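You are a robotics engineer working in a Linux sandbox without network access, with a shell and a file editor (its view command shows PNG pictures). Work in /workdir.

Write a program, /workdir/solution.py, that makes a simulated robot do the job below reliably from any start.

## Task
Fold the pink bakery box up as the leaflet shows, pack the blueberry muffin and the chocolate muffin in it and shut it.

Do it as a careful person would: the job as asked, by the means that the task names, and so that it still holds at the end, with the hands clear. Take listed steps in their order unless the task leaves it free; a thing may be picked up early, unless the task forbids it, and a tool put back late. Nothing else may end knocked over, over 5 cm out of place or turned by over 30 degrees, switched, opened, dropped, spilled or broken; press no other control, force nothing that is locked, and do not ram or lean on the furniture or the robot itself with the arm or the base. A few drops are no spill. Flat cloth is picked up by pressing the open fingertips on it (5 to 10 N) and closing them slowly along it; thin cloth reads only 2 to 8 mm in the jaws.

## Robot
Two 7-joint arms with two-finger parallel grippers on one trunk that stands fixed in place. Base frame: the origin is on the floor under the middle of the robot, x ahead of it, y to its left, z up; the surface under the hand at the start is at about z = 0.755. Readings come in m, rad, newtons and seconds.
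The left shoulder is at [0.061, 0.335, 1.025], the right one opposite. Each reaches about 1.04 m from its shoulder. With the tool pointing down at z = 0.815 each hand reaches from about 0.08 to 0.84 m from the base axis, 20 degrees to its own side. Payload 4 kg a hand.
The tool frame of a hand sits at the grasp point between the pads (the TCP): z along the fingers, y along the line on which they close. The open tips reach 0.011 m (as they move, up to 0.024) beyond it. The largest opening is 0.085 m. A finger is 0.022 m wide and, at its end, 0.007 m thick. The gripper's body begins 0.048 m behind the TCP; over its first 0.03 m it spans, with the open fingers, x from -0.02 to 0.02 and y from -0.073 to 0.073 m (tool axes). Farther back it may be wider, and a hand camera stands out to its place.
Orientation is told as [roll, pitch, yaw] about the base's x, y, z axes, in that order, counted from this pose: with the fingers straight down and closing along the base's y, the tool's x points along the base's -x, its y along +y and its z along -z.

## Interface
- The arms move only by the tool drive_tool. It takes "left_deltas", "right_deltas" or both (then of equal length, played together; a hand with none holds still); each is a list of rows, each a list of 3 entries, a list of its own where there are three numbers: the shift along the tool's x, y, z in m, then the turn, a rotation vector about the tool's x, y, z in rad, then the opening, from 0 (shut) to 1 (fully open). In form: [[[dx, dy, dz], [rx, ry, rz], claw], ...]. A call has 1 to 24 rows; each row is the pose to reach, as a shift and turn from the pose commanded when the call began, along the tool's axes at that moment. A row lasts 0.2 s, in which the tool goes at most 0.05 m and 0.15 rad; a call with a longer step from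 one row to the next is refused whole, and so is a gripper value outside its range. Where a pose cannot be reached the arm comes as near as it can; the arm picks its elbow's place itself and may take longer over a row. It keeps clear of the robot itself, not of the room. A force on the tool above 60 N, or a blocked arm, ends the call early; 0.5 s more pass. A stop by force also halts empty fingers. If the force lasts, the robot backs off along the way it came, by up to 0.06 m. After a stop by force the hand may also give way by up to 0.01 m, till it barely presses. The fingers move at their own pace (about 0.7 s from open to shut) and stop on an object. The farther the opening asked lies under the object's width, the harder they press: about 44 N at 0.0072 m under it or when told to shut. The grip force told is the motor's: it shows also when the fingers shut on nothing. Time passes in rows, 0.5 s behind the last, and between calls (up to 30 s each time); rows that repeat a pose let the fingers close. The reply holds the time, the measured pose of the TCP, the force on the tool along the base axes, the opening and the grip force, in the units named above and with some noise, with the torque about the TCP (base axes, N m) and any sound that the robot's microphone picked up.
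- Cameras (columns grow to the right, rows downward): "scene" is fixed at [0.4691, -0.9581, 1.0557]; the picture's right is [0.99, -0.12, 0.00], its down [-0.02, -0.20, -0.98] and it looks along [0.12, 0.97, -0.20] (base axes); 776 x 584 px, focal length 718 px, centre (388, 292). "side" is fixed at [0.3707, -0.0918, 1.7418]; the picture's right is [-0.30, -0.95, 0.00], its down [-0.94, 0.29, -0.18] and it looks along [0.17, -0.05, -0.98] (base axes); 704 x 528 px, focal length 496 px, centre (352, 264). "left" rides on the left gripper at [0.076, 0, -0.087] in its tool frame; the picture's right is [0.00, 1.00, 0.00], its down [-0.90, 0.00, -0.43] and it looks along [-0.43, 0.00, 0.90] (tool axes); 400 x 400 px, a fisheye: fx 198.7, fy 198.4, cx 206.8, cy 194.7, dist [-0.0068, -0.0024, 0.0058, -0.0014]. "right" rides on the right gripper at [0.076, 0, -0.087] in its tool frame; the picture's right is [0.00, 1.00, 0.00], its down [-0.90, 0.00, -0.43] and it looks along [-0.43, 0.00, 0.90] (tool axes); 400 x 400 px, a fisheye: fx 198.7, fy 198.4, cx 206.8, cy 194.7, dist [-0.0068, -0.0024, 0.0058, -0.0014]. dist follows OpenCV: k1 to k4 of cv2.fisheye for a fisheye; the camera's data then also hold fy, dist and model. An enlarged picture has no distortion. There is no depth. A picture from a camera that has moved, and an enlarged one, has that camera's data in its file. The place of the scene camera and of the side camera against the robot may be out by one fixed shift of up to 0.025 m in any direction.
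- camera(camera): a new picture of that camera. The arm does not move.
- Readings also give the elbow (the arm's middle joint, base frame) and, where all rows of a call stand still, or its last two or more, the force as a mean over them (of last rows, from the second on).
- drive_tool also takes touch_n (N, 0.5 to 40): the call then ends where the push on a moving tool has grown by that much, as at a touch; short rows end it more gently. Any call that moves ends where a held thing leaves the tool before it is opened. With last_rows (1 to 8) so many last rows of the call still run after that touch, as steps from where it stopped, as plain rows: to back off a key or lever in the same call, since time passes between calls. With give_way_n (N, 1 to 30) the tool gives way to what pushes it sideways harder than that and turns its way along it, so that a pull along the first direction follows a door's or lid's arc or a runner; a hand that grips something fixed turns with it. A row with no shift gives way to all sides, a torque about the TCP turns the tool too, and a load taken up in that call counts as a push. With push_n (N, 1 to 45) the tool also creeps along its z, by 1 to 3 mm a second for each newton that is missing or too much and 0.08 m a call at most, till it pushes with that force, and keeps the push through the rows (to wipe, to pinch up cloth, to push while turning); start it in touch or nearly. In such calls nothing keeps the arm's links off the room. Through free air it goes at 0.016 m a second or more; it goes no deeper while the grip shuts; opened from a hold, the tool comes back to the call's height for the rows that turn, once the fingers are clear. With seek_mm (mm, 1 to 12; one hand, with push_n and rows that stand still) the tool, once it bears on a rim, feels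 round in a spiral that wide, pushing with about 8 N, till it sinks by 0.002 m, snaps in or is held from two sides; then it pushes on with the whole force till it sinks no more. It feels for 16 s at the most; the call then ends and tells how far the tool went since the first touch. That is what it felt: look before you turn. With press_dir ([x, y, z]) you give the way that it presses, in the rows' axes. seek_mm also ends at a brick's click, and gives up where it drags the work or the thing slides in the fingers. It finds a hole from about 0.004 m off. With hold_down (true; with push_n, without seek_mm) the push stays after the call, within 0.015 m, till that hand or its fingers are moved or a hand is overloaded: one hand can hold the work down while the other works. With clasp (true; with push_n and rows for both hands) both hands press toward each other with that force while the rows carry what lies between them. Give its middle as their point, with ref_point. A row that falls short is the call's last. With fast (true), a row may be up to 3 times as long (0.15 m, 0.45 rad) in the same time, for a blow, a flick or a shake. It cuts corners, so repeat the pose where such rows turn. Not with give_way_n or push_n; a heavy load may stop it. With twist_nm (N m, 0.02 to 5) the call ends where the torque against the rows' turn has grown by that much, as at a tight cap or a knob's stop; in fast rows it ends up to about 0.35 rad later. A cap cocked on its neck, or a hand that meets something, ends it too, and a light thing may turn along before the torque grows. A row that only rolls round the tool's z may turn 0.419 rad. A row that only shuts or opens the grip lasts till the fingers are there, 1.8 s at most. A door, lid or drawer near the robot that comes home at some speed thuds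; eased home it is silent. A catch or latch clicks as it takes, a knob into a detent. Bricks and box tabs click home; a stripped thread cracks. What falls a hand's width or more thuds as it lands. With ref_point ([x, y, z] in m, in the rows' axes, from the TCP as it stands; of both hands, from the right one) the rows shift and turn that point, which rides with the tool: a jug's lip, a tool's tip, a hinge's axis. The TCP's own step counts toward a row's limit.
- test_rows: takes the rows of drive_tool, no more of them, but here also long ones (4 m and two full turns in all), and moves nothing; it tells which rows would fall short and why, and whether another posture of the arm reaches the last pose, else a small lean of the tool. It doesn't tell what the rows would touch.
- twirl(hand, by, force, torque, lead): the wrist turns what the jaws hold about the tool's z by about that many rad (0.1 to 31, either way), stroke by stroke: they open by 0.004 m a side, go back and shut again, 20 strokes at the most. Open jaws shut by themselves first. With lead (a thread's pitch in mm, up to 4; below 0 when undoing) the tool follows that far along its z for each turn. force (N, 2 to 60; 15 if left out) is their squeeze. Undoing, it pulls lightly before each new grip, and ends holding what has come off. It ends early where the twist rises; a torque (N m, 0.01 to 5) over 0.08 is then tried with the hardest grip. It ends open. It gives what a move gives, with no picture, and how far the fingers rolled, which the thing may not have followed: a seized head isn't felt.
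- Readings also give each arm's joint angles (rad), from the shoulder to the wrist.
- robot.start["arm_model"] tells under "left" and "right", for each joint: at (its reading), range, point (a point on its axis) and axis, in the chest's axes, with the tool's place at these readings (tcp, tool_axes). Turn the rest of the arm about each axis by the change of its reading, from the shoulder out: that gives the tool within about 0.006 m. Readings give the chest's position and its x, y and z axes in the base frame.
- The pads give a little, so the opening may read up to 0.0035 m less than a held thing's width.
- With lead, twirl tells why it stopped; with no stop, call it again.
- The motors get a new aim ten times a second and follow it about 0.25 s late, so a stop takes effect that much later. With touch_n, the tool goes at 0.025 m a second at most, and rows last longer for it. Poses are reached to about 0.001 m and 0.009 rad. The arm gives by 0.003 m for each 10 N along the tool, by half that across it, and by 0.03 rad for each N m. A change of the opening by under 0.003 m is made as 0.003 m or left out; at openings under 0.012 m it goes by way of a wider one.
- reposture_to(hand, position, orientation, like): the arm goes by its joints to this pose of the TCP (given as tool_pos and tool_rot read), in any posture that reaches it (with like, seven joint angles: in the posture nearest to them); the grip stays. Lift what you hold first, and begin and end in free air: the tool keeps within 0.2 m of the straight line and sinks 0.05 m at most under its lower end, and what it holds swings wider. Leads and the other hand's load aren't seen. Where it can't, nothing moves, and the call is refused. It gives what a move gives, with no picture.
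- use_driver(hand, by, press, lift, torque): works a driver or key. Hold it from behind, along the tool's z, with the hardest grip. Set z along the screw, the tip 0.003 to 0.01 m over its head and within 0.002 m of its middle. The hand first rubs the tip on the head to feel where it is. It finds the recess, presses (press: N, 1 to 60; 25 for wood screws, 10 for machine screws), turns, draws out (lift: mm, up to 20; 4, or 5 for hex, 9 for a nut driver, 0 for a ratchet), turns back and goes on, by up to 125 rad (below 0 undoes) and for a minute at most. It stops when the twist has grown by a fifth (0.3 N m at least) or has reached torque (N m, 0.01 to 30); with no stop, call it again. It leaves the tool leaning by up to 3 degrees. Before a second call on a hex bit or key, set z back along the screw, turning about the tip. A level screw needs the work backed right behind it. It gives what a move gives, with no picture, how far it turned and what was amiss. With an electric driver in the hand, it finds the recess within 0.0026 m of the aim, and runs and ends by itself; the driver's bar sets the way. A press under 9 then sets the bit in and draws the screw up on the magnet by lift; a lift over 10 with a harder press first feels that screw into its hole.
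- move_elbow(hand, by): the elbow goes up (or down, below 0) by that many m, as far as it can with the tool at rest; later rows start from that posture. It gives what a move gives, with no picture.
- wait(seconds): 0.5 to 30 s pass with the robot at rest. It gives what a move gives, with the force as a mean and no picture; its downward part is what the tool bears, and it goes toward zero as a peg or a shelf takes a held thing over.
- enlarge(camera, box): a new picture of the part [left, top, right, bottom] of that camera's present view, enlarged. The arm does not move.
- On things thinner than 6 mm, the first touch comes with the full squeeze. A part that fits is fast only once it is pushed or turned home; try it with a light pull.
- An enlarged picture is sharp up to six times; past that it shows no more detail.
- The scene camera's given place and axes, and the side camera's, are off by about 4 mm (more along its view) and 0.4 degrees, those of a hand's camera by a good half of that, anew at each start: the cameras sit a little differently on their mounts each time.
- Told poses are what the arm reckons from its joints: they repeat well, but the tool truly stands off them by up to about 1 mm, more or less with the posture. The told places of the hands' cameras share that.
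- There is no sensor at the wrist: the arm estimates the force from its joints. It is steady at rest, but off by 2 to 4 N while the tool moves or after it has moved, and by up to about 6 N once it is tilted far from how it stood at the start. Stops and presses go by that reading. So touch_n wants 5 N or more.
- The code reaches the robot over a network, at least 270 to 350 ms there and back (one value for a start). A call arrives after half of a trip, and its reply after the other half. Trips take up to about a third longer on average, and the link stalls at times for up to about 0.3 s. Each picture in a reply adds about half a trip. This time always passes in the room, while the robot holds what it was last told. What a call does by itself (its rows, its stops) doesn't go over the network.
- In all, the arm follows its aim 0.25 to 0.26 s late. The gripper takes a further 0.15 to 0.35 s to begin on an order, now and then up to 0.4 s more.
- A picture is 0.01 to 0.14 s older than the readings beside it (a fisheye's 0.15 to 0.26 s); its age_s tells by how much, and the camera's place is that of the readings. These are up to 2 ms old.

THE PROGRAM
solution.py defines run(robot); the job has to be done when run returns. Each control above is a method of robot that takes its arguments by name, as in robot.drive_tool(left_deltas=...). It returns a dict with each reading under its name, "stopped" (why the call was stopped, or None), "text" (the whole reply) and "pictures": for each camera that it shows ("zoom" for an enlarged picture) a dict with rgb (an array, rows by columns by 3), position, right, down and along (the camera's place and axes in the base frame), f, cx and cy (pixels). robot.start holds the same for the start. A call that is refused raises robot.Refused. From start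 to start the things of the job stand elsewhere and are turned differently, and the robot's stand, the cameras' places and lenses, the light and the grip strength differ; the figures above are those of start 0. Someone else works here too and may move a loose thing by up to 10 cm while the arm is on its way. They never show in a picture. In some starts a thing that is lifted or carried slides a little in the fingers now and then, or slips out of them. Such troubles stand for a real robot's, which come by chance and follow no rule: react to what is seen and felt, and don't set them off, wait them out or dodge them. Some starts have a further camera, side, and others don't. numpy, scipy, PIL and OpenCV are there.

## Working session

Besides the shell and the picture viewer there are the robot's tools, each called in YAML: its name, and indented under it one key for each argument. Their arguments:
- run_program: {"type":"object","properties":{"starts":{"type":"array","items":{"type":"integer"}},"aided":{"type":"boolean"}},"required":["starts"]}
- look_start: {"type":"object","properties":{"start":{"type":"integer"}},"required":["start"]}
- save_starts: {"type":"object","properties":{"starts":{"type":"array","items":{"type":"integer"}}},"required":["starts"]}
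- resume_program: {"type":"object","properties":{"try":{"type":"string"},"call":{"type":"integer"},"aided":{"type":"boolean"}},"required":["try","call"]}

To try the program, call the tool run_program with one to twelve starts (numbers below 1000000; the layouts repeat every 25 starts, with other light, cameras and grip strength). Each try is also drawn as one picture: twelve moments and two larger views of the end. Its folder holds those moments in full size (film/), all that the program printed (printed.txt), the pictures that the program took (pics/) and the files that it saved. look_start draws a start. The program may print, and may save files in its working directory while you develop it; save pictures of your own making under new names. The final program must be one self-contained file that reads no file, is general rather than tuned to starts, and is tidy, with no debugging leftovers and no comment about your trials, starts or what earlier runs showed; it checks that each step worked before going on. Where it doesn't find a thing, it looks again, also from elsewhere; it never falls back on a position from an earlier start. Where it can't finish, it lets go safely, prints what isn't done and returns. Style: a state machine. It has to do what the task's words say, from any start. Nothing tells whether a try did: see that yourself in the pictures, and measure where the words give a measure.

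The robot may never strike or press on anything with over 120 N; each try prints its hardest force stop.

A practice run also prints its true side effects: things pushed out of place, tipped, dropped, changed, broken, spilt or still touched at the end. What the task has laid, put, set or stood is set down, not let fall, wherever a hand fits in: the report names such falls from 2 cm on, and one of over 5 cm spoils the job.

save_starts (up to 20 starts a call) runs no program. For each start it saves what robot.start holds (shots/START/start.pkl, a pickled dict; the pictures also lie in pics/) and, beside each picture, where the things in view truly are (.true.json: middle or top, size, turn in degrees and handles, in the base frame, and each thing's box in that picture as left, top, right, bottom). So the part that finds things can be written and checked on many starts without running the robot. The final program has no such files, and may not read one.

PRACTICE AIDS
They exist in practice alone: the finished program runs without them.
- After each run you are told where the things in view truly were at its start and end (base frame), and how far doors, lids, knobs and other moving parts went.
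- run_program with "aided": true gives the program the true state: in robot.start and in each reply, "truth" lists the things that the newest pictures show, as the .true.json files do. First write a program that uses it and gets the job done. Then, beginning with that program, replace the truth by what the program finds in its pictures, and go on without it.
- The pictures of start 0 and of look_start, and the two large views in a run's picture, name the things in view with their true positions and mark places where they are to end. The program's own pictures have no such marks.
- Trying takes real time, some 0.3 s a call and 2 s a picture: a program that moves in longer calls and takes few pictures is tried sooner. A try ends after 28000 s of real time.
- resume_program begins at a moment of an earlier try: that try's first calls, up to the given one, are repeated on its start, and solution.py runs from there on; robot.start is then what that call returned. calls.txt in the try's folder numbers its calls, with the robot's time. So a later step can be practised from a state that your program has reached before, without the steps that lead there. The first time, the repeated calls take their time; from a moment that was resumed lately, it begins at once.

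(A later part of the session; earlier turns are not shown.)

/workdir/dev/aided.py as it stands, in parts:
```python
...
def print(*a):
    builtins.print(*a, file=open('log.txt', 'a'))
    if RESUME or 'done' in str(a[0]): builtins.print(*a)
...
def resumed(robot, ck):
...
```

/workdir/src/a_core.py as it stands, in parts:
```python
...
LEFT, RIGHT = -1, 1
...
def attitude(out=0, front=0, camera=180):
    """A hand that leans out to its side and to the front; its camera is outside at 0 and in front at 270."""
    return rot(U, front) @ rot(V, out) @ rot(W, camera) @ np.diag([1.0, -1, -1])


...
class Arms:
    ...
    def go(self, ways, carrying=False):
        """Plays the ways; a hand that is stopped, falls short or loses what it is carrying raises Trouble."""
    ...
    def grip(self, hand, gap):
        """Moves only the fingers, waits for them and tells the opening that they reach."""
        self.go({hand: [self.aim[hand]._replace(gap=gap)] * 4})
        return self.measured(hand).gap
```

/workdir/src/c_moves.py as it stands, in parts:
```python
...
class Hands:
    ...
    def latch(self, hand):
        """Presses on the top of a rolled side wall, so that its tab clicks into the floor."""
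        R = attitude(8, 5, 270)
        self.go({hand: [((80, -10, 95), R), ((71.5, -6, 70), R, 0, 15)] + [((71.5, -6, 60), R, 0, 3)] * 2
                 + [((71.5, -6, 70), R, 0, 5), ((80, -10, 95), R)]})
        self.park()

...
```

```bash
cd /workdir && cat src/b_eyes.py
```

```text
# ---------------------------------------------------------------- the pictures

def sample(image, pixels):
    flat = np.ascontiguousarray(pixels.reshape(-1, pixels.shape[-2], 2), np.float32)
    return cv2.remap(image, flat, None, cv2.INTER_LINEAR).reshape(pixels.shape[:-1] + image.shape[2:])


def unit(vectors):
    return vectors / (np.linalg.norm(vectors, axis=-1, keepdims=True) + 1e-9)


def table_grid(xs, ys, height=0):
    return np.stack(np.broadcast_arrays(xs[:, None], ys[None, :], TABLE + height), -1)


class View:
    """One picture of a hand's camera. Its colour has three channels: light, pinkness and warmth."""

    def __init__(self, picture, hand, pose):
        self.hand, self.origin = hand, 1000 * np.array(picture['position'])
        self.axes = np.array([picture[axis] for axis in ('right', 'down', 'along')])
        self.focal, self.centre = np.array([picture['f'], picture['fy']]), np.array([picture['cx'], picture['cy']])
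        self.lens, self.mount = np.r_[picture['dist'][::-1], 1], np.zeros(6)
        logs = np.log(cv2.GaussianBlur(picture['rgb'].astype(np.float32), (0, 0), 0.7) + 12)
        self.colour = logs @ np.float32([[0.3, 1, 1], [0.5, -2.5, 0], [0.2, 1.5, -1]])
        weighed = self.colour * np.float32([1, 1.5, 0.7])
        self.slopes = [cv2.Sobel(weighed, cv2.CV_32F, *order, scale=1 / 8) for order in ((1, 0), (0, 1))]
        free = np.zeros(logs.shape[:2], np.uint8)
        cv2.circle(free, (len(free) // 2,) * 2, 205, 1, -1)
        half, tip = pose.gap / 2, tip_length(pose.gap)
        for side in (-1, 1):
            for outline in (((half - 2, tip + 2), (half + 16, tip + 2), (half + 36, tip - 48), (half - 2, tip - 44)),
                            ((half - 2, tip - 40), (half + 36, tip - 44), (75, -80), (0, -80), (0, -44))):
                corners = np.array([(x * (13 if z > tip - 20 else 20), side * y, z) for y, z in outline for x in (-1, 1)])
                cv2.fillConvexPoly(free, cv2.convexHull(np.int32(self.project(pose.p + corners @ pose.R.T))), 0)
        self.free = cv2.erode(free, np.ones((5, 5)), borderValue=0).astype(np.float32)

    def eye(self):
        return self.origin + self.mount[:3] @ self.axes

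    def project(self, points):
        rays = (points - self.eye()) @ self.axes.T
        rays = rays + np.cross(rays, np.radians(self.mount[3:]))
        radius = np.hypot(rays[..., 0], rays[..., 1]) + 1e-9
        angle = np.arctan2(radius, rays[..., 2])
        scale = angle * np.polyval(self.lens, np.minimum(angle, 1.3) ** 2) / radius
        return self.centre + self.focal * rays[..., :2] * scale[..., None]

    def at(self, points):
        """The colour at these points of the room, and whether each is in free view."""
        pixels = self.project(points)
        return sample(self.colour, pixels), sample(self.free, pixels) > 0.99

    def contrast(self, pixels, normals):
        """How sharply the colour changes across these pixels."""
        across = sum(sample(slope, pixels) * normals[..., i:i + 1] for i, slope in enumerate(self.slopes))
        return np.linalg.norm(across, axis=-1)

    def nearest_edges(self, pixels, normals, reach, favour=None):
        """For each pixel, how far along its normal the likeliest edge lies, and how clear that edge is."""
        steps = np.arange(-reach - 1, reach + 1.1, 0.5)
        line = pixels[:, None] + steps[:, None] * normals[:, None]
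        strength = self.contrast(line, normals[:, None]) * sample(self.free, line)
        before, middle, after = strength[:, :-2], strength[:, 1:-1], strength[:, 2:]
        merit = np.tanh(middle / 0.12) * (middle >= before) * (middle > after)
        if favour:
            merit = merit * favour(line[:, 1:-1])
        pick = np.arange(len(pixels)), np.argmax(merit * np.exp(-0.5 * (steps[1:-1] / reach) ** 2), 1)
        shift = 0.25 * (after - before)[pick] / ((2 * middle - before - after)[pick] + 1e-6)
        return steps[1:-1][pick[1]] + np.clip(shift, -0.3, 0.3), merit[pick]


def rim_points():
    """Points along all edges of the flat blank, their outward normals, their panels and whether they lie on a crease."""
    found = []
    for index, (name, panel) in enumerate(PANELS.items()):
        outline = np.array(panel.outline, float)
        for a, b in zip(outline, np.roll(outline, -1, 0)):
            count, normal = max(1, round(np.linalg.norm(b - a) / 5)), unit(np.array([b[1] - a[1], a[0] - b[0]]))
            for point in a + (b - a) * (np.arange(count)[:, None] + 0.5) / count:
                beyond = [other for other, each in PANELS.items() if other != name
                          and cv2.pointPolygonTest(np.float32(each.outline), tuple(point + 0.4 * normal), False) > 0]
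                if panel.parent not in beyond:
                    found.append((*point, 0, *normal, 0, index, list(PANELS).index(beyond[0]) if beyond else 0))
    found = np.array(found)
    return found[:, :3], found[:, 3:6], found[:, 6].astype(int), found[:, 7].astype(int)


def panel_map():
    """Which panel lies at each half millimetre of the flat blank, counted from 1."""
    image = np.zeros((1024, 1024), np.uint8)
    for index, panel in enumerate(PANELS.values()):
        cv2.fillPoly(image, [np.int32(np.round(2 * np.array(panel.outline) + 512))], index + 1)
    return image


RIM, RIM_NORMAL, RIM_PANEL, RIM_CHILD = rim_points()
PANEL_MAP = panel_map()


def stacked_frames(box):
    frames = box.frames()
    return tuple(np.array([frames[name][i] for name in PANELS]) for i in (0, 1))


def card_ahead(frames, eye, points):
    """For each point, how far along the ray from the eye the first card lies (inf where there is none)."""
    R, shift = frames
    start, rays = np.einsum('pi,pij->pj', eye - shift, R), unit(points - eye) @ R
    distance = -start[:, 2:] / np.where(np.abs(rays[..., 2]) < 1e-6, 1e-6, rays[..., 2])
    cell = np.clip(2 * (start[:, None, :2] + distance[..., None] * rays[..., :2]) + 512.5, 0, 1023).astype(int)
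    hit = (PANEL_MAP[cell[..., 1], cell[..., 0]] == np.arange(1, len(R) + 1)[:, None]) & (distance > 0)
    return np.where(hit, distance, np.inf).min(0)


class Edges:
    """The edges of a box that a view should show."""

    def __init__(self, box, view):
        self.view = view
        frames, eye = stacked_frames(box), view.eye()
        R, shift = frames[0][RIM_PANEL], frames[1][RIM_PANEL]
        points = np.einsum('nij,nj->ni', R, RIM) + shift
        rays, along = unit(points - eye), np.einsum('nij,nj->ni', R, np.cross(W, RIM_NORMAL))
        facing = -np.sum(rays * R[..., 2], 1)
        aside = np.cross(rays, along) * np.sign(facing)[:, None]
        distance, bend = np.linalg.norm(points - eye, axis=1), np.abs(list(box.folds.values()))[RIM_CHILD]
        pixels = view.project(points)
        shown = ((RIM_CHILD == 0) | (bend > 40)) & (sample(view.free, pixels) > 0.99)
        shown &= (card_ahead(frames, eye, points) > distance - 3) & (np.linalg.norm(aside, axis=1) > 0.25)
        shown &= (pixels > 3).all(1) & (pixels < len(view.free) - 4).all(1)
        self.index = np.flatnonzero(shown)
        points, aside, distance, self.pixels = points[shown], unit(aside[shown]), distance[shown], pixels[shown]
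        self.flat = RIM[shown] + HALF * np.outer(np.sign(facing[shown]), W)
        tangent = view.project(points + along[shown]) - self.pixels
        self.normals = unit(tangent[:, ::-1] * (1, -1))
        self.normals *= np.sign(np.sum(self.normals * (view.project(points + aside) - self.pixels), 1))[:, None]
        sides = [np.isfinite(card_ahead(frames, eye, points + aside * distance[:, None] * way)) for way in (-0.012, 0.012)]
        self.outline = sides[0].astype(int) - sides[1]
        behind = card_ahead(frames, eye, points + aside * distance[:, None] * 0.012)
        self.seam = (RIM_CHILD[shown] == 0) & (np.abs(behind - distance) < 5)

    def place(self, frames):
        R, shift = (each[RIM_PANEL[self.index]] for each in frames)
        return self.view.project(np.einsum('nij,nj->ni', R, self.flat) + shift)

    def favour(self, line):
        """An edge of the box's outline is pinker on its inner side."""
        out = 2 * (self.normals * self.outline[:, None])[:, None]
        drop = (sample(self.view.colour, line - out) - sample(self.view.colour, line + out))[..., 1]
        return np.where(self.outline[:, None], np.clip(drop / 0.1, 0, 1), 0.5 * ~self.seam[:, None])


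def refine(boxes, views, loose=(), reaches=(6, 4, 3, 2, 2), mounts=None):
    """Moves each box until its edges lie on those of its views; loose creases may turn, and so may camera mounts."""
    size = 3 + len(loose)
    first = np.concatenate([[box.x, box.y, box.yaw] + [box.folds[name] for name in loose] for box in boxes]
                           + [np.zeros(6) for _ in mounts or ()])
    spread = np.array(([30, 30, 15] + [8] * len(loose)) * len(boxes) + [2.5, 2.5, 3.5, 0.25, 0.25, 0.25] * len(mounts or ()))

    def unpack(values):
        for i, hand in enumerate(mounts or ()):
            mounts[hand][:] = values[size * len(boxes) + 6 * i:][:6]
        return [Box(*part[:3], {**box.folds, **dict(zip(loose, part[3:]))})
                for box, part in zip(boxes, values[:size * len(boxes)].reshape(-1, size))]
    values = first.copy()
    for reach in reaches:
        edges = [[Edges(box, view) for view in group] for box, group in zip(unpack(values), views)]

        def across(values):
            frames = [stacked_frames(box) for box in unpack(values)]
            return np.concatenate([np.sum(each.place(frame) * each.normals, 1)
                                   for frame, group in zip(frames, edges) for each in group])
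        error, clear = np.hstack([each.view.nearest_edges(each.place(stacked_frames(box)), each.normals, reach, each.favour)
                                  for box, group in zip(unpack(values), edges) for each in group])
        here = across(values)
        slope = np.column_stack([(across(values + nudge) - here) / 0.05 for nudge in 0.05 * np.eye(len(values))])
        step = np.zeros(len(values))
        for scale in np.geomspace(reach, max(0.5, reach / 4), 5):
            weight = clear ** 2 / (1 + ((error - slope @ step) / scale) ** 2) ** 2
            step = np.linalg.solve(slope.T * weight @ slope + np.diag(spread ** -2.0),
                                   slope.T * weight @ error + (first - values) / spread ** 2)
        values = values + step
    return unpack(values)


def agreement(box, views):
    """The share of the box's expected outline that the views show."""
    found = []
    for view in views:
        edges = Edges(box, view)
        error, clear = view.nearest_edges(edges.place(stacked_frames(box)), edges.normals, 2, edges.favour)
        found += list(((np.abs(error) < 1.5) & (clear > 0.25))[edges.outline != 0])
    return np.sum(found) / max(len(found), 60)


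def find_blank(views):
    """Searches the whole table for the flat blank."""
    xs, ys = np.arange(100, 1100, 5.0), np.arange(-700, 500, 5.0)
    colours, free = map(np.array, zip(*(view.at(table_grid(xs, ys)) for view in views)))
    pink = np.sum(np.clip(colours[..., 1], -0.1, 0.4) * free, 0) / np.maximum(free.sum(0), 1)
    pink = np.float32(np.where(free.any(0), pink, 0.12))
    best = (-np.inf,)
    for yaw in range(-180, 180, 3):
        offsets = table_grid(np.arange(-54, 55) * 5.0, np.arange(-54, 55) * 5.0) @ rot(W, yaw)
        inside = np.float32(sample(PANEL_MAP, 2 * offsets[..., :2] + 512) > 0)
        shape = inside - cv2.blur(inside, (7, 7))
        _, score, _, (column, row) = cv2.minMaxLoc(cv2.filter2D(pink, -1, shape))
        best = max(best, (score, xs[row], ys[column], yaw))
    return Box(*best[1:])


def find_table_edge(views, box):
    """The table's near edge, as the x where it crosses y = 0 and its slope dx/dy."""
    xs, ys = np.arange(box.x - 330, box.x), np.arange(-500, 200, 10.0)
    grid = table_grid(xs, ys)
    covered = cv2.dilate(sample(PANEL_MAP, 2 * box.local(grid)[..., :2] + 512), np.ones((15, 3))) > 0
    steps = 0
    for view in views:
        colour, free = view.at(grid)
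        red = (0.6 * colour[..., 2] + 0.4 * colour[..., 1]).astype(np.float32)
        wide = cv2.filter2D(red, -1, np.float32([-1] * 14 + [0] + [1] * 14)[:, None] / 14)
        narrow = cv2.filter2D(red, -1, np.float32([-1] * 3 + [0] + [1] * 3)[:, None] / 3)
        usable = cv2.erode(np.uint8(free & ~covered), np.ones((29, 1)), borderValue=0)
        steps = steps + usable * np.sqrt(np.clip(wide, 0, 0.3) * np.clip(narrow, 0, 0.3))
    scores = []
    for slope in np.arange(-0.15, 0.15, 0.004):
        rows = np.arange(len(xs))[:, None] + slope * ys
        sums = sample(np.float32(steps), np.stack(np.broadcast_arrays(np.arange(len(ys)), rows), -1)).mean(1)
        scores.append((sums.max(), xs[sums.argmax()], slope))
    score, x, slope = max(scores)
    return (x, slope) if score > 0.025 else None
```

```bash
cd /workdir && for s in 22 9 15 13; do echo "== $s"; cat runs/043_start$s/log.txt | cut -c1-220; done; cat dev/x1.py dev/x2.py; cat mk.sh
```

```text
== 22
    {'blue': [478, 162, 767, 0], 'choc': [577, 152, 767, 0]}
[9] t=8 survey (506.0, -135.0, -91.0) [0. 0.] 
[15] t=21 place (418.0, -189.0, -88.0) [-0.9  8.4] 
[21] t=32 place (412.0, -190.0, -88.0) [0.  2.3] 
[30] t=56 lift_lid (418.0, -190.0, -88.0) [0.2 6. ] bac=31
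[41] t=93 fold_back (411.0, -191.0, -88.0) [ 0.8 -7. ] bac=82 lid=2
[50] t=120 fold_front (414.0, -189.0, -91.0) [-1.9  3.1] fro=88 lfe=-13 rfe=-13
[62] t=160 fold_ears -1 (414.0, -189.0, -91.0) [0. 0.] fro=79 bac=75 lfe=91 lbe=89
[74] t=202 fold_ears 1 (415.0, -189.0, -91.0) [-0.  1.] rfe=91 rbe=87
thickness 6.4
[90] t=245 fold_side 1 (414.0, -189.0, -91.0) [ 0. -1.] fro=90 rfe=89 rbe=89 ro=90 rt=82 ri=98
  TXT 91 ['heard: click']
[95] t=255 latch 1 (413.0, -188.0, -91.0) [-1. -1.] rt=89 ri=90
thickness 6.4
[113] t=300 fold_side -1 (411.0, -187.0, -91.0) [-1. -2.] lfe=89 lo=90 lt=73 li=105
[120] t=311 latch -1 (411.0, -188.0, -91.0) [1. 0.] 
[127] t=323 latch -1 (411.0, -188.0, -91.0) [0. 0.] 
[134] t=334 latch -1 (411.0, -188.0, -91.0) [0. 0.] 
not done: ('latch', -1)
== 9
    {'blue': [633, 186, 767, 0], 'choc': [541, 147, 767, 0]}
[9] t=8 survey (545.0, -127.0, -34.0) [0. 0.] 
[16] t=25 place (468.0, -190.0, -89.0) [-0.   6.4] 
[25] t=50 lift_lid (474.0, -190.0, -89.0) [0.1 6. ] bac=30
[36] t=86 fold_back (468.0, -190.0, -89.0) [-0.1 -6. ] bac=82 lid=4
[45] t=113 fold_front (472.0, -188.0, -92.0) [-1.9  4. ] fro=88 lfe=-12 rfe=-12
[57] t=155 fold_ears -1 (472.0, -188.0, -92.0) [0. 0.] fro=80 bac=75 lfe=90 lbe=90
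[69] t=195 fold_ears 1 (472.0, -189.0, -92.0) [1. 0.] rfe=92 rbe=89
thickness 6.3
[85] t=236 fold_side 1 (471.0, -188.0, -92.0) [-1. -1.] fro=90 rfe=89 ro=90 rt=81 ri=98
  TXT 86 ['heard: click']
[90] t=247 latch 1 (471.0, -188.0, -92.0) [0. 0.] rt=89 ri=90
thickness 6.3
[108] t=288 fold_side -1 (469.0, -188.0, -92.0) [ 0.1 -2. ] lo=90 lt=73 li=105
[115] t=299 latch -1 (469.0, -188.0, -92.0) [0. 0.] 
[122] t=310 latch -1 (469.0, -188.0, -92.0) [0. 0.] 
[129] t=321 latch -1 (469.0, -188.0, -92.0) [0. 0.] 
not done: ('latch', -1)
== 15
    {'blue': [573, 266, 767, 0], 'choc': [661, 219, 767, 0]}
[9] t=10 survey (523.0, -42.0, -109.0) [0. 0.] 
[15] t=24 place (465.0, -192.0, -93.0) [2.  5.4] 
[24] t=50 lift_lid (472.0, -192.0, -93.0) [-0.4  7. ] bac=31
[35] t=88 fold_back (464.0, -192.0, -93.0) [ 0.4 -8. ] bac=80 lid=6
[44] t=115 fold_front (467.0, -191.0, -95.0) [-1.2  2.9] fro=88 lfe=-13 rfe=-13
[56] t=157 fold_ears -1 (467.0, -191.0, -95.0) [0. 0.] fro=82 bac=72 lfe=90 lbe=89
[68] t=199 fold_ears 1 (467.0, -192.0, -95.0) [1.  0.1] bac=76 rfe=91 rbe=90
STOP 76 stopped in row 16 (right hand): the held thing left the tool; the commanded pose is now the measured one
  TXT 76 ['stopped in row 16 (right hand): the held thing left the tool; the commanded pose is now the measured one']
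thickness 6.5
[85] t=248 fold_side 1 (467.0, -191.0, -95.0) [-1.  -0.1] fro=90 rfe=89 ro=90 rt=80 ri=99
  TXT 86 ['heard: click']
[90] t=259 latch 1 (466.0, -192.0, -95.0) [ 1.1 -0.9] rt=92 ri=88
thickness 6.5
[108] t=303 fold_side -1 (465.0, -191.0, -95.0) [-0.9 -1.1] lo=90 lt=73 li=105
[115] t=315 latch -1 (465.0, -192.0, -95.0) [1.  0.1] 
[122] t=327 latch -1 (466.0, -192.0, -95.0) [-0.1  1. ] 
[129] t=339 latch -1 (466.0, -192.0, -95.0) [0. 0.] 
not done: ('latch', -1)
== 13
    {'blue': [485, 30, 767, 0], 'choc': [581, 55, 767, 0]}
[9] t=22 survey (450.0, -239.0, -110.0) [0. 0.] 
[15] t=35 place (413.0, -301.0, -93.0) [1.  3.6] 
[24] t=62 lift_lid (419.0, -301.0, -93.0) [-0.3  6. ] bac=31
[35] t=99 fold_back (410.0, -302.0, -94.0) [ 1.5 -8.9] bac=78 lid=7
[44] t=127 fold_front (415.0, -300.0, -97.0) [-2.3  4.8] fro=88 lfe=-12 rfe=-12
[56] t=167 fold_ears -1 (415.0, -300.0, -97.0) [0. 0.] fro=79 bac=73 lfe=91 lbe=88
[68] t=209 fold_ears 1 (415.0, -301.0, -97.0) [1.  0.1] rfe=91 rbe=90
thickness 6.4
[84] t=251 fold_side 1 (415.0, -300.0, -97.0) [-1.  -0.1] fro=90 rfe=89 ro=90 rt=81 ri=98
  TXT 85 ['heard: click']
[89] t=261 latch 1 (415.0, -300.0, -97.0) [0. 0.] rt=90 ri=90
STOP 97 stopped in row 14 (left hand): the held thing left the tool; the commanded pose is now the measured one
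  TXT 97 ['stopped in row 14 (left hand): the held thing left the tool; the commanded pose is now the measured one']
thickness 6.4
[108] t=305 fold_side -1 (413.0, -300.0, -97.0) [ 0.2 -2. ] lo=90 lt=82 li=97
  TXT 109 ['heard: click']
[115] t=317 latch -1 (413.0, -300.0, -97.0) [0. 0.] lt=88 li=92
[129] t=342 pack blueberry muffin (417.0, -300.0, -97.0) [-0.5  4. ] bac=67 lid=4
    {'blue': [29, 8, 2, 0]}
[143] t=366 pack chocolate muffin (417.0, -299.0, -97.0) [-1.  -0.1] bac=64
    {'choc': [-29, 16, 2, 0]}
[164] t=422 fold_far_flaps (419.0, -299.0, -96.0) [-0.2  2. ] bac=89 tuc=64 lw=97
[177] t=454 fold_near_wing (420.0, -299.0, -96.0) [-0.1  1. ] rw=98
[190] t=484 shut (419.0, -300.0, -93.0) [ 1.1 -0.9] lid=92 tuc=88
done None
def run(robot):
    j, report = resumed(robot, ('040_start7', 102)); H = j.hands; N = 'lt li lo fr rt ri'
    report('start', N); H.stay(5); report('later', N)
    R = attitude(0, 25, 270)
    H.go({LEFT: [((76, -50, 105), R, 30), ((73.4, -38, 78), R, 30)]}); report('above', N)
    H.go({LEFT: [((73.4, -24, 47), R, 30, 15)]}); report('down', N)
    for g in (22, 15, 11, 8, 0):
        j.arms.grip(LEFT, g); report(g, N)
    H.free_side(); H.park(); report('free', N)
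    R = attitude(0, 0, 270)
    H.go({RIGHT: [((73.4, -8, 100), R), ((73.4, -8, 68), R, 0, 15)]}); report('above', N)
    for w in (64.5, 63, 61.5, 60):
        H.go({RIGHT: [((73.4, -8, w), R, 0, 3)]}); report(w, N)
    H.go({RIGHT: [((73.4, -8, 100), R)]}); report('off', N)
def run(robot):
    j, report = resumed(robot, ('040_start4', 177)); H = j.hands; N = 'fr ba li tu lt rt rw lw'
    R = attitude(10, 0, 180)
    H.go({RIGHT: [((73.4, -8, 100), attitude(0, 0, 270)), ((74.5, -8, 68), attitude(0, 0, 270), 0, 15), ((74.5, -8, 60), attitude(0, 0, 270), 0, 3), ((74.5, -8, 100), attitude(0, 0, 270)), PARK]}); report('right', N)
    H.go({LEFT: [((73.4, -8, 100), attitude(0, 0, 270)), ((74.5, -8, 68), attitude(0, 0, 270), 0, 15), ((74.5, -8, 60), attitude(0, 0, 270), 0, 3), ((74.5, -8, 100), attitude(0, 0, 270)), PARK]}); report('left', N)
    H.go({LEFT: [((0, -28, 100), R), ((0, -28, 68), R, 0, 15)]})
    for w in (63, 61, 59, 57):
        H.go({LEFT: [((0, -28, w), R, 0, 3)]}); report(w, N)
    H.go({RIGHT: [H.beside(-1), H.backing(-1, 14, 25)]})
    for d in (3, 0, -2, -4):
        H.go({RIGHT: [H.backing(-1, d, 3)]}); report(d, N)
    H.go({LEFT: [((0, -28, 100), R, 0, 10)]}); report('lid free', N)
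    H.go({RIGHT: [H.backing(-1, 14, 5), H.beside(-1)]}); H.park(); report('off', N)
    H.stay(20); report('later', N)
#!/bin/bash
cd /workdir; cat "$@" > solution.py; python3 -m py_compile solution.py
```

```bash
cd /workdir && ls runs/043_start22 runs/043_start22/film; ls start0 start0/pics; cat dev/v0.py
```

```text
runs/043_start22:
calls.txt
ck_113.pkl
ck_120.pkl
ck_127.pkl
ck_134.pkl
ck_15.pkl
ck_21.pkl
ck_30.pkl
ck_41.pkl
ck_50.pkl
ck_62.pkl
ck_74.pkl
ck_9.pkl
ck_90.pkl
ck_95.pkl
film
film.png
joints.txt
log.txt
look_005.pkl
look_009.pkl
look_015.pkl
look_021.pkl
look_030.pkl
look_041.pkl
look_050.pkl
look_062.pkl
look_074.pkl
look_090.pkl
look_095.pkl
look_113.pkl
look_120.pkl
look_127.pkl
look_134.pkl
pics
printed.txt
solution.py

runs/043_start22/film:
00_0s.png
01_21s.png
02_38s.png
03_56s.png
04_84s.png
05_100s.png
06_140s.png
07_171s.png
08_203s.png
09_245s.png
10_300s.png
11_336s.png
start0:
pics

start0/pics:
000_left.json
000_left.png
000_right.json
000_right.png
000_scene.json
000_scene.png
000_side.json
000_side.png
import pickle,json,glob,sys,time
for f in ('a_core','b_eyes'): exec(open(f'/workdir/src/{f}.py').read())
np.set_printoptions(precision=1,suppress=True,linewidth=200)
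class R0:
    def __init__(s,d): s.start=d
def truth(s):
    T={}
    for f in sorted(glob.glob(f'/workdir/shots/{s}/pics/*.true.json')):
        for t in json.load(open(f))['things']: T[t['name']]=t
    return T
def overlay(box,view,rgb,k=2):
    im=cv2.resize(rgb[...,::-1],None,fx=k,fy=k,interpolation=cv2.INTER_CUBIC);im[cv2.resize(view.free,None,fx=k,fy=k)<.5]//=2
    e=Edges(box,view)
    for p,o,s in zip(e.place(stacked_frames(box)),e.outline,e.seam): cv2.circle(im,tuple(np.int32(np.round((p*k+(k-1)/2)*16))),12,(0,255,0) if o else (0,0,255) if s else (255,128,0),-1,shift=4)
    return im
if __name__=='__main__':
  T=[]
  for s in range(40):
    d=pickle.load(open(f'/workdir/shots/{s}/start.pkl','rb'));A=Arms(R0(d));t0=time.time()
    views=[View(d['pictures'][NAME[h]],h,A.aim[h]) for h in NAME];t=truth(s)['pink bakery box']
    b=find_blank(views);b0=b;b,=refine([b],[views]);e=find_table_edge(views,b)
    print(s,np.array([b0.x,b0.y,b0.yaw])-[1000*t['centre'][0],1000*t['centre'][1],t['yaw']],np.array([b.x,b.y,b.yaw])-[1000*t['centre'][0],1000*t['centre'][1],t['yaw']],round(agreement(b,views),2),e and (round(e[0]),round(np.degrees(e[1]),1)),round(time.time()-t0,1))
    if s in (0,7,2):
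        im=overlay(b,views[1],d['pictures']['right']['rgb'])
        for y in range(-500,200,20): cv2.circle(im,tuple(np.int32(2*views[1].project(np.array([e[0]+e[1]*y,y,TABLE]))+1)),1,(0,255,255),-1)
        T.append(im[100:650,200:750])
  cv2.imwrite('/workdir/pics/m.png',np.hstack(T))
```

```bash
cd /workdir && cat > dev/x3.py <<'EOF'
def run(robot):
    j, report = resumed(robot, ('043_start22', 113)); H = j.hands; N = 'lt li lo fro bac lfe lbe'
    report('start', N)
    R = attitude(8, 5, 270)
    H.go({LEFT: [((80, -10, 95), R), ((71.5, -6, 70), R, 0, 15)]}); report('above', N)
    for w in (65, 63, 61, 59, 57, 55):
        H.go({LEFT: [((71.5, -6, w), R, 0, 3)]}); report(w, N)
    H.go({LEFT: [((71.5, -6, 75), R, 0, 5)]}); report('off', N)
    R = attitude(0, 8, 270)
    H.go({LEFT: [((73.4, -6, 80), R, 30), ((73.4, -4, 22), R, 30, 15)]}); report('straddle', N)
    for g in (20, 14, 10, 7, 0):
        j.arms.grip(LEFT, g); report(g, N)
    H.go({LEFT: [((73.4, -4, 19), R, 0, 3)]}); report('down', N)
    j.arms.grip(LEFT, 25); report('open', N)
    H.go({LEFT: [((73.4, -6, 90), R, 25)]}); report('off', N)
EOF
./mk.sh src/a_core.py src/b_eyes.py src/c_moves.py src/d_job.py dev/aided.py dev/x3.py; sed -n 95,115p runs/043_start22/calls.txt | cut -c1-150; awk '$1>=95 && $1<=120' runs/043_start22/joints.txt | sed 's/.*\] \[\(.*\)\] \[\(.*\)\]$/\1 | \2/'
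```

```text
95 256.2 s camera
96 260.7 s drive_tool
97 261.9 s drive_tool
98 263.4 s drive_tool
99 265.1 s drive_tool
100 268.2 s drive_tool
101 273.0 s wait
102 281.5 s drive_tool
103 287.3 s drive_tool
104 289.4 s drive_tool
105 292.4 s drive_tool
106 294.8 s drive_tool
107 296.2 s drive_tool
108 299.5 s drive_tool
109 299.8 s camera
110 300.3 s enlarge
111 300.7 s camera
112 301.2 s enlarge
113 301.7 s camera
114 308.0 s drive_tool
115 311.4 s drive_tool
-2.6, -0.5, -0.6 | 1.3, -1.3, -0.9
-1.2, 0.7, -0.3 | 1.3, -1.2, -1.7
-0.3, 0.9, -1.5 | 0.3, -2.3, -0.6
-0.9, 0.1, -1.6 | -0.4, -2.9, 1.5
-0.9, 4.2, -3.5 | 1.1, -3.5, 1.8
-1.9, 1.8, -4.0 | 2.1, -1.8, 1.5
2.0, 0.9, -1.1 | -1.2, -3.5, 1.1
-0.5, 0.1, -2.1 | 0.8, -1.2, 2.4
-1.0, -1.0, -1.2 | 0.2, -1.7, 1.2
-1.0, -1.1, -1.2 | -0.3, -1.8, -0.2
-1.1, -1.1, -1.2 | 0.8, -0.5, -0.8
-3.2, 0.3, -0.9 | 1.1, -0.1, -1.6
0.9, -0.5, -2.1 | 0.8, -0.5, -1.9
-0.8, 0.5, -2.3 | 1.0, -0.4, -0.9
```

resume_program:
  try: "043_start22"
  call: 113
  aided: true

```text
start 22: the program ran to its end; ended at 340 s after 35 calls; force stops 0; side effects: none; picture: runs/044_start22/film.png
truly, at the start (base frame, m): pink bakery box middle [0.506, -0.135, 0.756], turned -91.0 degrees; blueberry muffin middle [0.478, 0.162, 0.787], turned 84.0 degrees; pink bakery box inside top [0.51, -0.135, 0.757], turned -91.0 degrees; chocolate muffin middle [0.577, 0.152, 0.787], turned 124.0 degrees; muffin board middle [0.528, 0.157, 0.761], turned -96.0 degrees; pink bakery box right outer wall middle [0.505, -0.242, 0.756], turned to -0.0 degrees (shut 90.0, open 0.0); pink bakery box right wall top middle [0.504, -0.275, 0.756], turned to -0.0 degrees (shut 90.0, open 0.0); pink bakery box right front ear middle [0.432, -0.226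, 0.756], turned to -0.0 degrees (shut 90.0, open 0.0); pink bakery box right inner wall middle [0.504, -0.308, 0.756], turned to -0.0 degrees (shut 90.0, open 0.0); pink bakery box right back ear middle [0.577, -0.228, 0.756], turned to 0.0 degrees (shut 90.0, open 0.0); pink bakery box front wall middle [0.432, -0.134, 0.756], turned to 0.0 degrees (shut 90.0, open 0.0); pink bakery box left inner wall middle [0.508, 0.038, 0.756], turned to -0.0 degrees (shut 90.0, open 0.0); pink bakery box back wall middle [0.58, -0.136, 0.756], turned to -0.0 degrees (shut 90.0, open 0.0); pink bakery box right lid wing middle [0.653, -0.227, 0.756], turned to 0.0 degrees (shut 90.0, open 0.0); pink bakery box left wall top middle [0.507, 0.005, 0.756], turned to -0.0 degrees (shut 90.0, open 0.0); pink bakery box lid middle [0.654, -0.137, 0.756], turned to -0.0 degrees (shut 90.0, open 0.0)
truly, at the end (base frame, m): pink bakery box middle [0.411, -0.188, 0.756], turned -91.0 degrees; blueberry muffin middle [0.478, 0.162, 0.787], turned 84.0 degrees; pink bakery box inside top [0.415, -0.188, 0.757], turned -91.0 degrees; chocolate muffin middle [0.577, 0.152, 0.787], turned 124.0 degrees; pink bakery box left wall top middle [0.413, -0.114, 0.819], turned to 77.9 degrees (shut 90.0, open 0.0); pink bakery box left inner wall middle [0.413, -0.117, 0.789], turned to 101.3 degrees (shut 90.0, open 0.0); pink bakery box left outer wall middle [0.413, -0.112, 0.787], turned to 89.6 degrees (shut 90.0, open 0.0); pink bakery box left front ear middle [0.388, -0.114, 0.785], turned to 89.4 degrees (shut 90.0, open 0.0); pink bakery box left lid wing middle [0.485, -0.099, 0.856], turned to 0.0 degrees (shut 90.0, open 0.0); pink bakery box left back ear middle [0.447, -0.115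, 0.789], turned to 89.3 degrees (shut 90.0, open 0.0); pink bakery box lid middle [0.484, -0.189, 0.856], turned to 2.1 degrees (shut 90.0, open 0.0); pink bakery box front wall middle [0.368, -0.187, 0.787], turned to 90.6 degrees (shut 90.0, open 0.0); pink bakery box back wall middle [0.464, -0.189, 0.786], turned to 73.2 degrees (shut 90.0, open 0.0); pink bakery box tuck flap middle [0.501, -0.189, 0.924], turned to 1.1 degrees (shut 90.0, open 0.0); pink bakery box right wall top middle [0.41, -0.261, 0.818], turned to 89.3 degrees (shut 90.0, open 0.0); pink bakery box right lid wing middle [0.482, -0.279, 0.856], turned to 1.3 degrees (shut 90.0, open 0.0)
truly, parts that move: pink bakery box right outer wall turns from 90 (shut) to 0 (open) degrees: -0 at the start, -0 to 90.4 on the way, 89.6 at the end; pink bakery box right wall top turns from 90 (shut) to 0 (open) degrees: -0 at the start, -0 to 89.3 on the way, 89.3 at the end; pink bakery box right front ear turns from 90 (shut) to 0 (open) degrees: -0 at the start, -27.7 to 156.4 on the way, 89.4 at the end; pink bakery box right inner wall turns from 90 (shut) to 0 (open) degrees: -0 at the start, -0 to 106.5 on the way, 90 at the end; pink bakery box right back ear turns from 90 (shut) to 0 (open) degrees: 0 at the start, -10.8 to 148.7 on the way, 89.2 at the end; pink bakery box front wall turns from 90 (shut) to 0 (open) degrees: 0 at the start, 0 to 150.2 on the way, 90.6 at the end; pink bakery box left inner wall turns from 90 (shut) to 0 (open) degrees: -0 at the start, -0 to 107.7 on the way, 101.3 at the end; pink bakery box back wall turns from 90 (shut) to 0 (open) degrees: -0 at the start, -0 to 143.3 on the way, 73.2 at the end
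[114] start [0. 0.] -91.0 lbe=89 lfe=89 li=105 lo=90 lt=73 F [-3.1  0.3 -0.8] [ 0.9 -0.1 -1.6] gap 0.0 0.0
[116] above [0. 0.] -91.0 bac=73 fro=91 lbe=89 lfe=89 li=105 lo=90 lt=73 F [-0.9  0.4 -1.1] [ 1.2 -0.7 -0.6] gap 0.0 0.0
[118] 65 [1. 0.] -91.0 bac=73 fro=91 lbe=89 lfe=89 li=105 lo=90 lt=74 F [-0.5 -0.8  1.1] [ 1.2 -0.6 -0.5] gap 0.0 0.0
[120] 63 [1. 0.] -91.0 bac=73 fro=91 lbe=89 lfe=89 li=105 lo=90 lt=74 F [-1.3 -0.2  4.6] [ 1.2 -0.5 -0.6] gap 0.0 0.0
[122] 61 [1. 0.] -91.0 bac=73 fro=91 lbe=90 lfe=90 li=105 lo=90 lt=74 F [-2.   0.5  7.6] [ 1.3 -0.7 -0.8] gap 0.0 0.0
[124] 59 [1. 0.] -91.0 bac=73 fro=91 lbe=90 lfe=90 li=105 lo=90 lt=74 F [-2.3  0.1 10.6] [ 1.2 -0.6 -0.4] gap 0.0 0.0
[126] 57 [1. 0.] -91.0 bac=73 fro=91 lbe=90 lfe=90 li=105 lo=90 lt=74 F [-3.3  1.4 14. ] [ 1.3 -0.7 -0.6] gap 0.0 0.0
[128] 55 [1. 0.] -91.0 bac=73 fro=91 lbe=90 lfe=90 li=105 lo=90 lt=74 F [-4.   2.1 17. ] [ 1.  -0.5 -0.5] gap 0.0 0.0
[130] off [1. 0.] -91.0 bac=73 fro=91 lbe=89 lfe=89 li=105 lo=90 lt=74 F [-0.1  0.7 -3.1] [ 1.2 -0.6 -0.6] gap 0.0 0.0
[132] straddle [1. 0.] -91.0 bac=73 fro=91 lbe=89 lfe=89 li=105 lo=90 lt=74 F [ 0.1  0.2 -2.2] [ 1.7  0.8 -0.7] gap 30.0 0.0
[134] 20 [1. 0.] -91.0 bac=73 fro=91 lbe=89 lfe=89 li=105 lo=90 lt=74 F [ 0.1  0.2 -2.2] [ 1.6  0.7 -0.7] gap 20.0 0.0
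[136] 14 [1. 0.] -91.0 bac=73 fro=91 lbe=89 lfe=89 li=105 lo=90 lt=74 F [ 0.1  0.2 -2.2] [ 1.8  0.7 -0.6] gap 14.0 0.0
[138] 10 [1. 0.] -91.0 bac=73 fro=91 lbe=89 lfe=89 li=105 lo=90 lt=74 F [ 0.   0.3 -2.1] [ 1.4  0.6 -0.6] gap 10.0 0.0
[140] 7 [0. 0.] -91.0 bac=73 fro=91 lbe=89 lfe=89 li=105 lo=90 lt=74 F [ 0.   0.3 -2.4] [ 1.5  0.7 -0.8] gap 7.2 0.0
[142] 0 [1. 0.] -91.0 bac=73 fro=91 lbe=89 lfe=89 li=105 lo=90 lt=75 F [ 0.2  0.2 -2.2] [ 1.5  0.7 -0.6] gap 6.4 0.0
[144] down [1. 1.] -91.0 bac=73 fro=91 lbe=89 lfe=89 li=105 lo=90 lt=75 F [-0.9  1.5  1.1] [ 1.6  0.4 -0.7] gap 6.4 0.0
[146] open [1. 0.] -91.0 bac=73 fro=91 lbe=89 lfe=89 li=101 lo=90 lt=78 F [-0.1  0.4  0.2] [ 1.6  0.7 -0.7] gap 25.6 0.0
[148] off [1. 0.] -91.0 bac=73 fro=91 lbe=89 lfe=89 li=101 lo=90 lt=78 F [ 0.1 -0.2 -1.4] [ 0.9  0.3 -0.9] gap 25.6 0.0
```

```bash
cd /workdir && cat > dev/x3.py <<'EOF'
def run(robot):
    j, report = resumed(robot, ('043_start22', 113)); H = j.hands; N = 'lt li lo fro bac'
    R = attitude(0, 8, 270)
    H.go({LEFT: [((73.4, -12, 100), R, 30), ((73.4, -6, 80), R, 30), ((73.4, -4, 27), R, 30, 15)]}); report('straddle', N)
    for k in range(3):
        H.go({LEFT: [((73.4, -4, 27), R, 25, 15)]})
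        j.arms.grip(LEFT, 0); report('pinch', N)
        H.go({LEFT: [((73.4, -4, 21), R, 0, 3)]}); report('down', N)
        j.arms.grip(LEFT, 25); report('open', N)
    H.go({LEFT: [((73.4, -6, 90), R, 25)]}); report('off', N)
    H.latch(LEFT); report('latch', N)
EOF
./mk.sh src/a_core.py src/b_eyes.py src/c_moves.py src/d_job.py dev/aided.py dev/x3.py; python3 - <<'EOF'
import json
T=json.load(open('/workdir/shots/0/pics/000_side.true.json'))
for t in T['things']: print({k:v for k,v in t.items() if k not in('box',)})
EOF
```

```text
{'name': 'pink bakery box', 'centre': [0.513, -0.275, 0.756], 'size': [0.151, 0.087, 0.002], 'yaw': -46.0, 'tilt': 0, 'foot_top_z': [0.755, 0.757]}
{'name': 'blueberry muffin', 'centre': [0.497, 0.079, 0.787], 'size': [0.054, 0.054, 0.04], 'yaw': 63.0, 'tilt': 0, 'foot_top_z': [0.767, 0.806]}
{'name': 'pink bakery box inside', 'top': [0.516, -0.272, 0.757], 'size': [0.112, 0.061], 'yaw': -46.0}
{'name': 'chocolate muffin', 'centre': [0.586, 0.033, 0.787], 'size': [0.054, 0.054, 0.04], 'yaw': 103.0, 'tilt': 0, 'foot_top_z': [0.767, 0.806]}
{'name': 'pink bakery box front wall', 'centre': [0.459, -0.326, 0.756], 'moves': 'turns', 'axis': [-0.69, 0.72, 0.0], 'pivot': [0.481, -0.305, 0.756], 'now': 0.0, 'shut_open': [90.0, 0.0]}
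{'name': 'pink bakery box right front ear', 'centre': [0.524, -0.392, 0.756], 'handles': [[0.536, -0.399, 0.756]], 'moves': 'turns', 'axis': [-0.72, -0.69, 0.0], 'pivot': [0.51, -0.38, 0.756], 'now': -0.0, 'shut_open': [90.0, 0.0]}
{'name': 'pink bakery box right outer wall', 'centre': [0.587, -0.352, 0.756], 'moves': 'turns', 'axis': [-0.72, -0.69, 0.0], 'pivot': [0.565, -0.33, 0.756], 'now': -0.0, 'shut_open': [90.0, 0.0]}
{'name': 'pink bakery box left front ear', 'centre': [0.397, -0.259, 0.756], 'handles': [[0.39, -0.247, 0.756]], 'moves': 'turns', 'axis': [0.72, 0.69, 0.0], 'pivot': [0.408, -0.274, 0.756], 'now': -0.0, 'shut_open': [90.0, 0.0]}
{'name': 'pink bakery box right wall top', 'centre': [0.61, -0.376, 0.756], 'moves': 'turns', 'axis': [-0.72, -0.69, 0.0], 'pivot': [0.608, -0.374, 0.756], 'now': -0.0, 'shut_open': [90.0, 0.0]}
{'name': 'pink bakery box right inner wall', 'centre': [0.633, -0.4, 0.756], 'handles': [[0.648, -0.416, 0.756]], 'moves': 'turns', 'axis': [-0.72, -0.69, 0.0], 'pivot': [0.612, -0.378, 0.756], 'now': -0.0, 'shut_open': [90.0, 0.0]}
{'name': 'pink bakery box left outer wall', 'centre': [0.439, -0.198, 0.756], 'moves': 'turns', 'axis': [0.72, 0.69, 0.0], 'pivot': [0.46, -0.22, 0.756], 'now': -0.0, 'shut_open': [90.0, 0.0]}
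{'name': 'pink bakery box back wall', 'centre': [0.567, -0.223, 0.756], 'moves': 'turns', 'axis': [0.69, -0.72, 0.0], 'pivot': [0.544, -0.245, 0.756], 'now': -0.0, 'shut_open': [90.0, 0.0]}
{'name': 'pink bakery box right back ear', 'centre': [0.629, -0.291, 0.756], 'handles': [[0.635, -0.303, 0.756]], 'moves': 'turns', 'axis': [-0.72, -0.69, 0.0], 'pivot': [0.618, -0.276, 0.756], 'now': 0.0, 'shut_open': [90.0, 0.0]}
{'name': 'muffin board', 'centre': [0.542, 0.056, 0.761], 'size': [0.11, 0.22, 0.012], 'yaw': -117.0, 'tilt': 0, 'foot_top_z': [0.755, 0.767]}
{'name': 'pink bakery box left wall top', 'centre': [0.416, -0.174, 0.756], 'moves': 'turns', 'axis': [0.72, 0.69, 0.0], 'pivot': [0.417, -0.176, 0.756], 'now': -0.0, 'shut_open': [90.0, 0.0]}
{'name': 'pink bakery box left back ear', 'centre': [0.501, -0.158, 0.756], 'handles': [[0.49, -0.152, 0.756]], 'moves': 'turns', 'axis': [0.72, 0.69, 0.0], 'pivot': [0.516, -0.17, 0.756], 'now': 0.0, 'shut_open': [90.0, 0.0]}
```

resume_program:
  try: "043_start22"
  call: 113
  aided: true

```text
start 22: the program ran to its end; ended at 342 s after 28 calls; force stops 0; side effects: none; picture: runs/045_start22/film.png
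truly, at the start (base frame, m): pink bakery box middle [0.506, -0.135, 0.756], turned -91.0 degrees; blueberry muffin middle [0.478, 0.162, 0.787], turned 84.0 degrees; pink bakery box inside top [0.51, -0.135, 0.757], turned -91.0 degrees; chocolate muffin middle [0.577, 0.152, 0.787], turned 124.0 degrees; muffin board middle [0.528, 0.157, 0.761], turned -96.0 degrees; pink bakery box right outer wall middle [0.505, -0.242, 0.756], turned to -0.0 degrees (shut 90.0, open 0.0); pink bakery box right wall top middle [0.504, -0.275, 0.756], turned to -0.0 degrees (shut 90.0, open 0.0); pink bakery box right front ear middle [0.432, -0.226, 0.756], turned to -0.0 degrees (shut 90.0, open 0.0); pink bakery box right inner wall middle [0.504, -0.308, 0.756], turned to -0.0 degrees (shut 90.0, open 0.0); pink bakery box right back ear middle [0.577, -0.228, 0.756], turned to 0.0 degrees (shut 90.0, open 0.0); pink bakery box front wall middle [0.432, -0.134, 0.756], turned to 0.0 degrees (shut 90.0, open 0.0); pink bakery box left inner wall middle [0.508, 0.038, 0.756], turned to -0.0 degrees (shut 90.0, open 0.0); pink bakery box back wall middle [0.58, -0.136, 0.756], turned to -0.0 degrees (shut 90.0, open 0.0); pink bakery box right lid wing middle [0.653, -0.227, 0.756], turned to 0.0 degrees (shut 90.0, open 0.0); pink bakery box left wall top middle [0.507, 0.005, 0.756], turned to -0.0 degrees (shut 90.0, open 0.0); pink bakery box lid middle [0.654, -0.137, 0.756], turned to -0.0 degrees (shut 90.0, open 0.0)
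truly, at the end (base frame, m): pink bakery box middle [0.412, -0.187, 0.756], turned -91.0 degrees; blueberry muffin middle [0.478, 0.162, 0.787], turned 84.0 degrees; pink bakery box inside top [0.416, -0.187, 0.757], turned -91.0 degrees; chocolate muffin middle [0.577, 0.152, 0.787], turned 124.0 degrees; pink bakery box left wall top middle [0.413, -0.113, 0.818], turned to 88.7 degrees (shut 90.0, open 0.0); pink bakery box right wall top middle [0.411, -0.26, 0.818], turned to 89.3 degrees (shut 90.0, open 0.0); pink bakery box left lid wing middle [0.486, -0.097, 0.856], turned to 0.0 degrees (shut 90.0, open 0.0); pink bakery box right lid wing middle [0.482, -0.278, 0.856], turned to 1.3 degrees (shut 90.0, open 0.0); pink bakery box left outer wall middle [0.413, -0.111, 0.787], turned to 89.6 degrees (shut 90.0, open 0.0); pink bakery box right outer wall middle [0.411, -0.263, 0.787], turned to 89.6 degrees (shut 90.0, open 0.0); pink bakery box left front ear middle [0.389, -0.113, 0.785], turned to 89.3 degrees (shut 90.0, open 0.0); pink bakery box right front ear middle [0.387, -0.26, 0.785], turned to 89.3 degrees (shut 90.0, open 0.0); pink bakery box left inner wall middle [0.413, -0.116, 0.788], turned to 90.6 degrees (shut 90.0, open 0.0); pink bakery box right inner wall middle [0.411, -0.257, 0.788], turned to 90.0 degrees (shut 90.0, open 0.0); pink bakery box left back ear middle [0.447, -0.113, 0.789], turned to 89.2 degrees (shut 90.0, open 0.0); pink bakery box right back ear middle [0.445, -0.261, 0.789], turned to 89.2 degrees (shut 90.0, open 0.0)
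truly, parts that move: pink bakery box right outer wall turns from 90 (shut) to 0 (open) degrees: -0 at the start, -0 to 89.6 on the way, 89.6 at the end; pink bakery box right wall top turns from 90 (shut) to 0 (open) degrees: -0 at the start, -0 to 89.3 on the way, 89.3 at the end; pink bakery box right front ear turns from 90 (shut) to 0 (open) degrees: -0 at the start, -0 to 89.4 on the way, 89.3 at the end; pink bakery box right inner wall turns from 90 (shut) to 0 (open) degrees: -0 at the start, -0 to 90 on the way, 90 at the end; pink bakery box right back ear turns from 90 (shut) to 0 (open) degrees: 0 at the start, 0 to 89.2 on the way, 89.2 at the end; pink bakery box front wall turns from 90 (shut) to 0 (open) degrees: 0 at the start, 0 to 90.6 on the way, 90.6 at the end; pink bakery box left inner wall turns from 90 (shut) to 0 (open) degrees: -0 at the start, -0 to 107 on the way, 90.6 at the end; pink bakery box back wall turns from 90 (shut) to 0 (open) degrees: -0 at the start, -0 to 73.2 on the way, 73.2 at the end
[115] straddle [0. 0.] -91.0 bac=73 fro=91 li=105 lo=90 lt=73 F [-0.3  0.9  0.2] [ 0.8  0.4 -2.1] gap 29.6 0.0
[118] pinch [1. 0.] -91.0 bac=73 fro=91 li=107 lo=90 lt=73 F [ 0.5 -0.4 -0.5] [ 0.8  0.3 -2.2] gap 6.4 0.0
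[120] down [1. 1.] -91.0 bac=73 fro=91 li=107 lo=90 lt=73 F [-2.5  2.4 10.2] [ 1.   0.4 -2. ] gap 6.4 0.0
[122] open [1. 1.] -91.0 bac=73 fro=91 li=106 lo=90 lt=73 F [ 1.   0.3 -1. ] [ 1.   0.3 -2. ] gap 25.6 0.0
[125] pinch [1. 1.] -91.0 bac=73 fro=91 li=107 lo=90 lt=74 F [ 1.1  0.4 -0.9] [ 1.   0.5 -1.9] gap 6.4 0.0
[127] down [1. 1.] -91.0 bac=73 fro=91 li=107 lo=90 lt=74 F [-0.8  3.3  8.6] [ 1.   0.4 -2.2] gap 6.4 0.0
[129] open [1. 1.] -91.0 bac=73 fro=91 li=106 lo=90 lt=73 F [ 0.6  1.2 -0.8] [ 1.1  0.6 -2. ] gap 25.6 0.0
[132] pinch [-0.  1.] -91.0 bac=73 fro=91 li=106 lo=90 lt=74 F [ 0.3 -2.3 -0.8] [ 0.9  0.3 -1.9] gap 6.4 0.0
[134] down [1. 1.] -91.0 bac=73 fro=91 li=106 lo=90 lt=74 F [-2.1  0.7 10.2] [ 1.1  0.5 -2. ] gap 6.4 0.0
[136] open [-0.  1.] -91.0 bac=73 fro=91 li=102 lo=90 lt=77 F [-0.7 -2.  -0.9] [ 1.   0.6 -2.1] gap 25.6 0.0
[138] off [-0.  1.] -91.0 bac=73 fro=91 li=102 lo=90 lt=77 F [-0.9  0.7 -1.6] [ 1.1  0.3 -2.3] gap 25.2 0.0
  TXT 139 ['heard: click']
[141] latch [-0.  1.] -91.0 li=91 lo=90 lt=89 F [-2.  -0.6 -2.3] [ 2.1 -1.  -3.4] gap 0.0 0.0
```

```bash
cd /workdir && cat > dev/x3.py <<'EOF'
def run(robot):
    j, report = resumed(robot, ('043_start22', 113)); H = j.hands; N = 'lt li lo fro bac'
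    hand = LEFT; hold, holder = attitude(35), -hand
    grip = np.array([25, -44.5, 42])
    H.go({holder: [(grip + (25, -3, 45), hold, 50), (grip, hold, 50, 20)] + [(grip, hold, gap) for gap in (30, 15, 0, 0)]})
    R = attitude(0, 8, 270)
    H.go({LEFT: [((73.4, -12, 100), R, 20), ((73.4, -6, 80), R, 20), ((73.4, -2, 9), R, 20, 15)]}); report('straddle', N)
    for u in (78, 79, 80, 81, 82, 83, 84):
        H.go({LEFT: [((u, -2, 9), R, 20, 2)]}); report(u, N)
    H.go({LEFT: [((84, -2, 6), R, 20, 2)]}); report('down', N)
    H.go({LEFT: [((73.4, -2, 6), R, 20, 4)]}); report('back', N)
    H.go({LEFT: [((73.4, -6, 90), R, 20)]}); report('off', N)
    H.latch(LEFT); report('latch', N)
EOF
./mk.sh src/a_core.py src/b_eyes.py src/c_moves.py src/d_job.py dev/aided.py dev/x3.py
```

```text
(no output)
```

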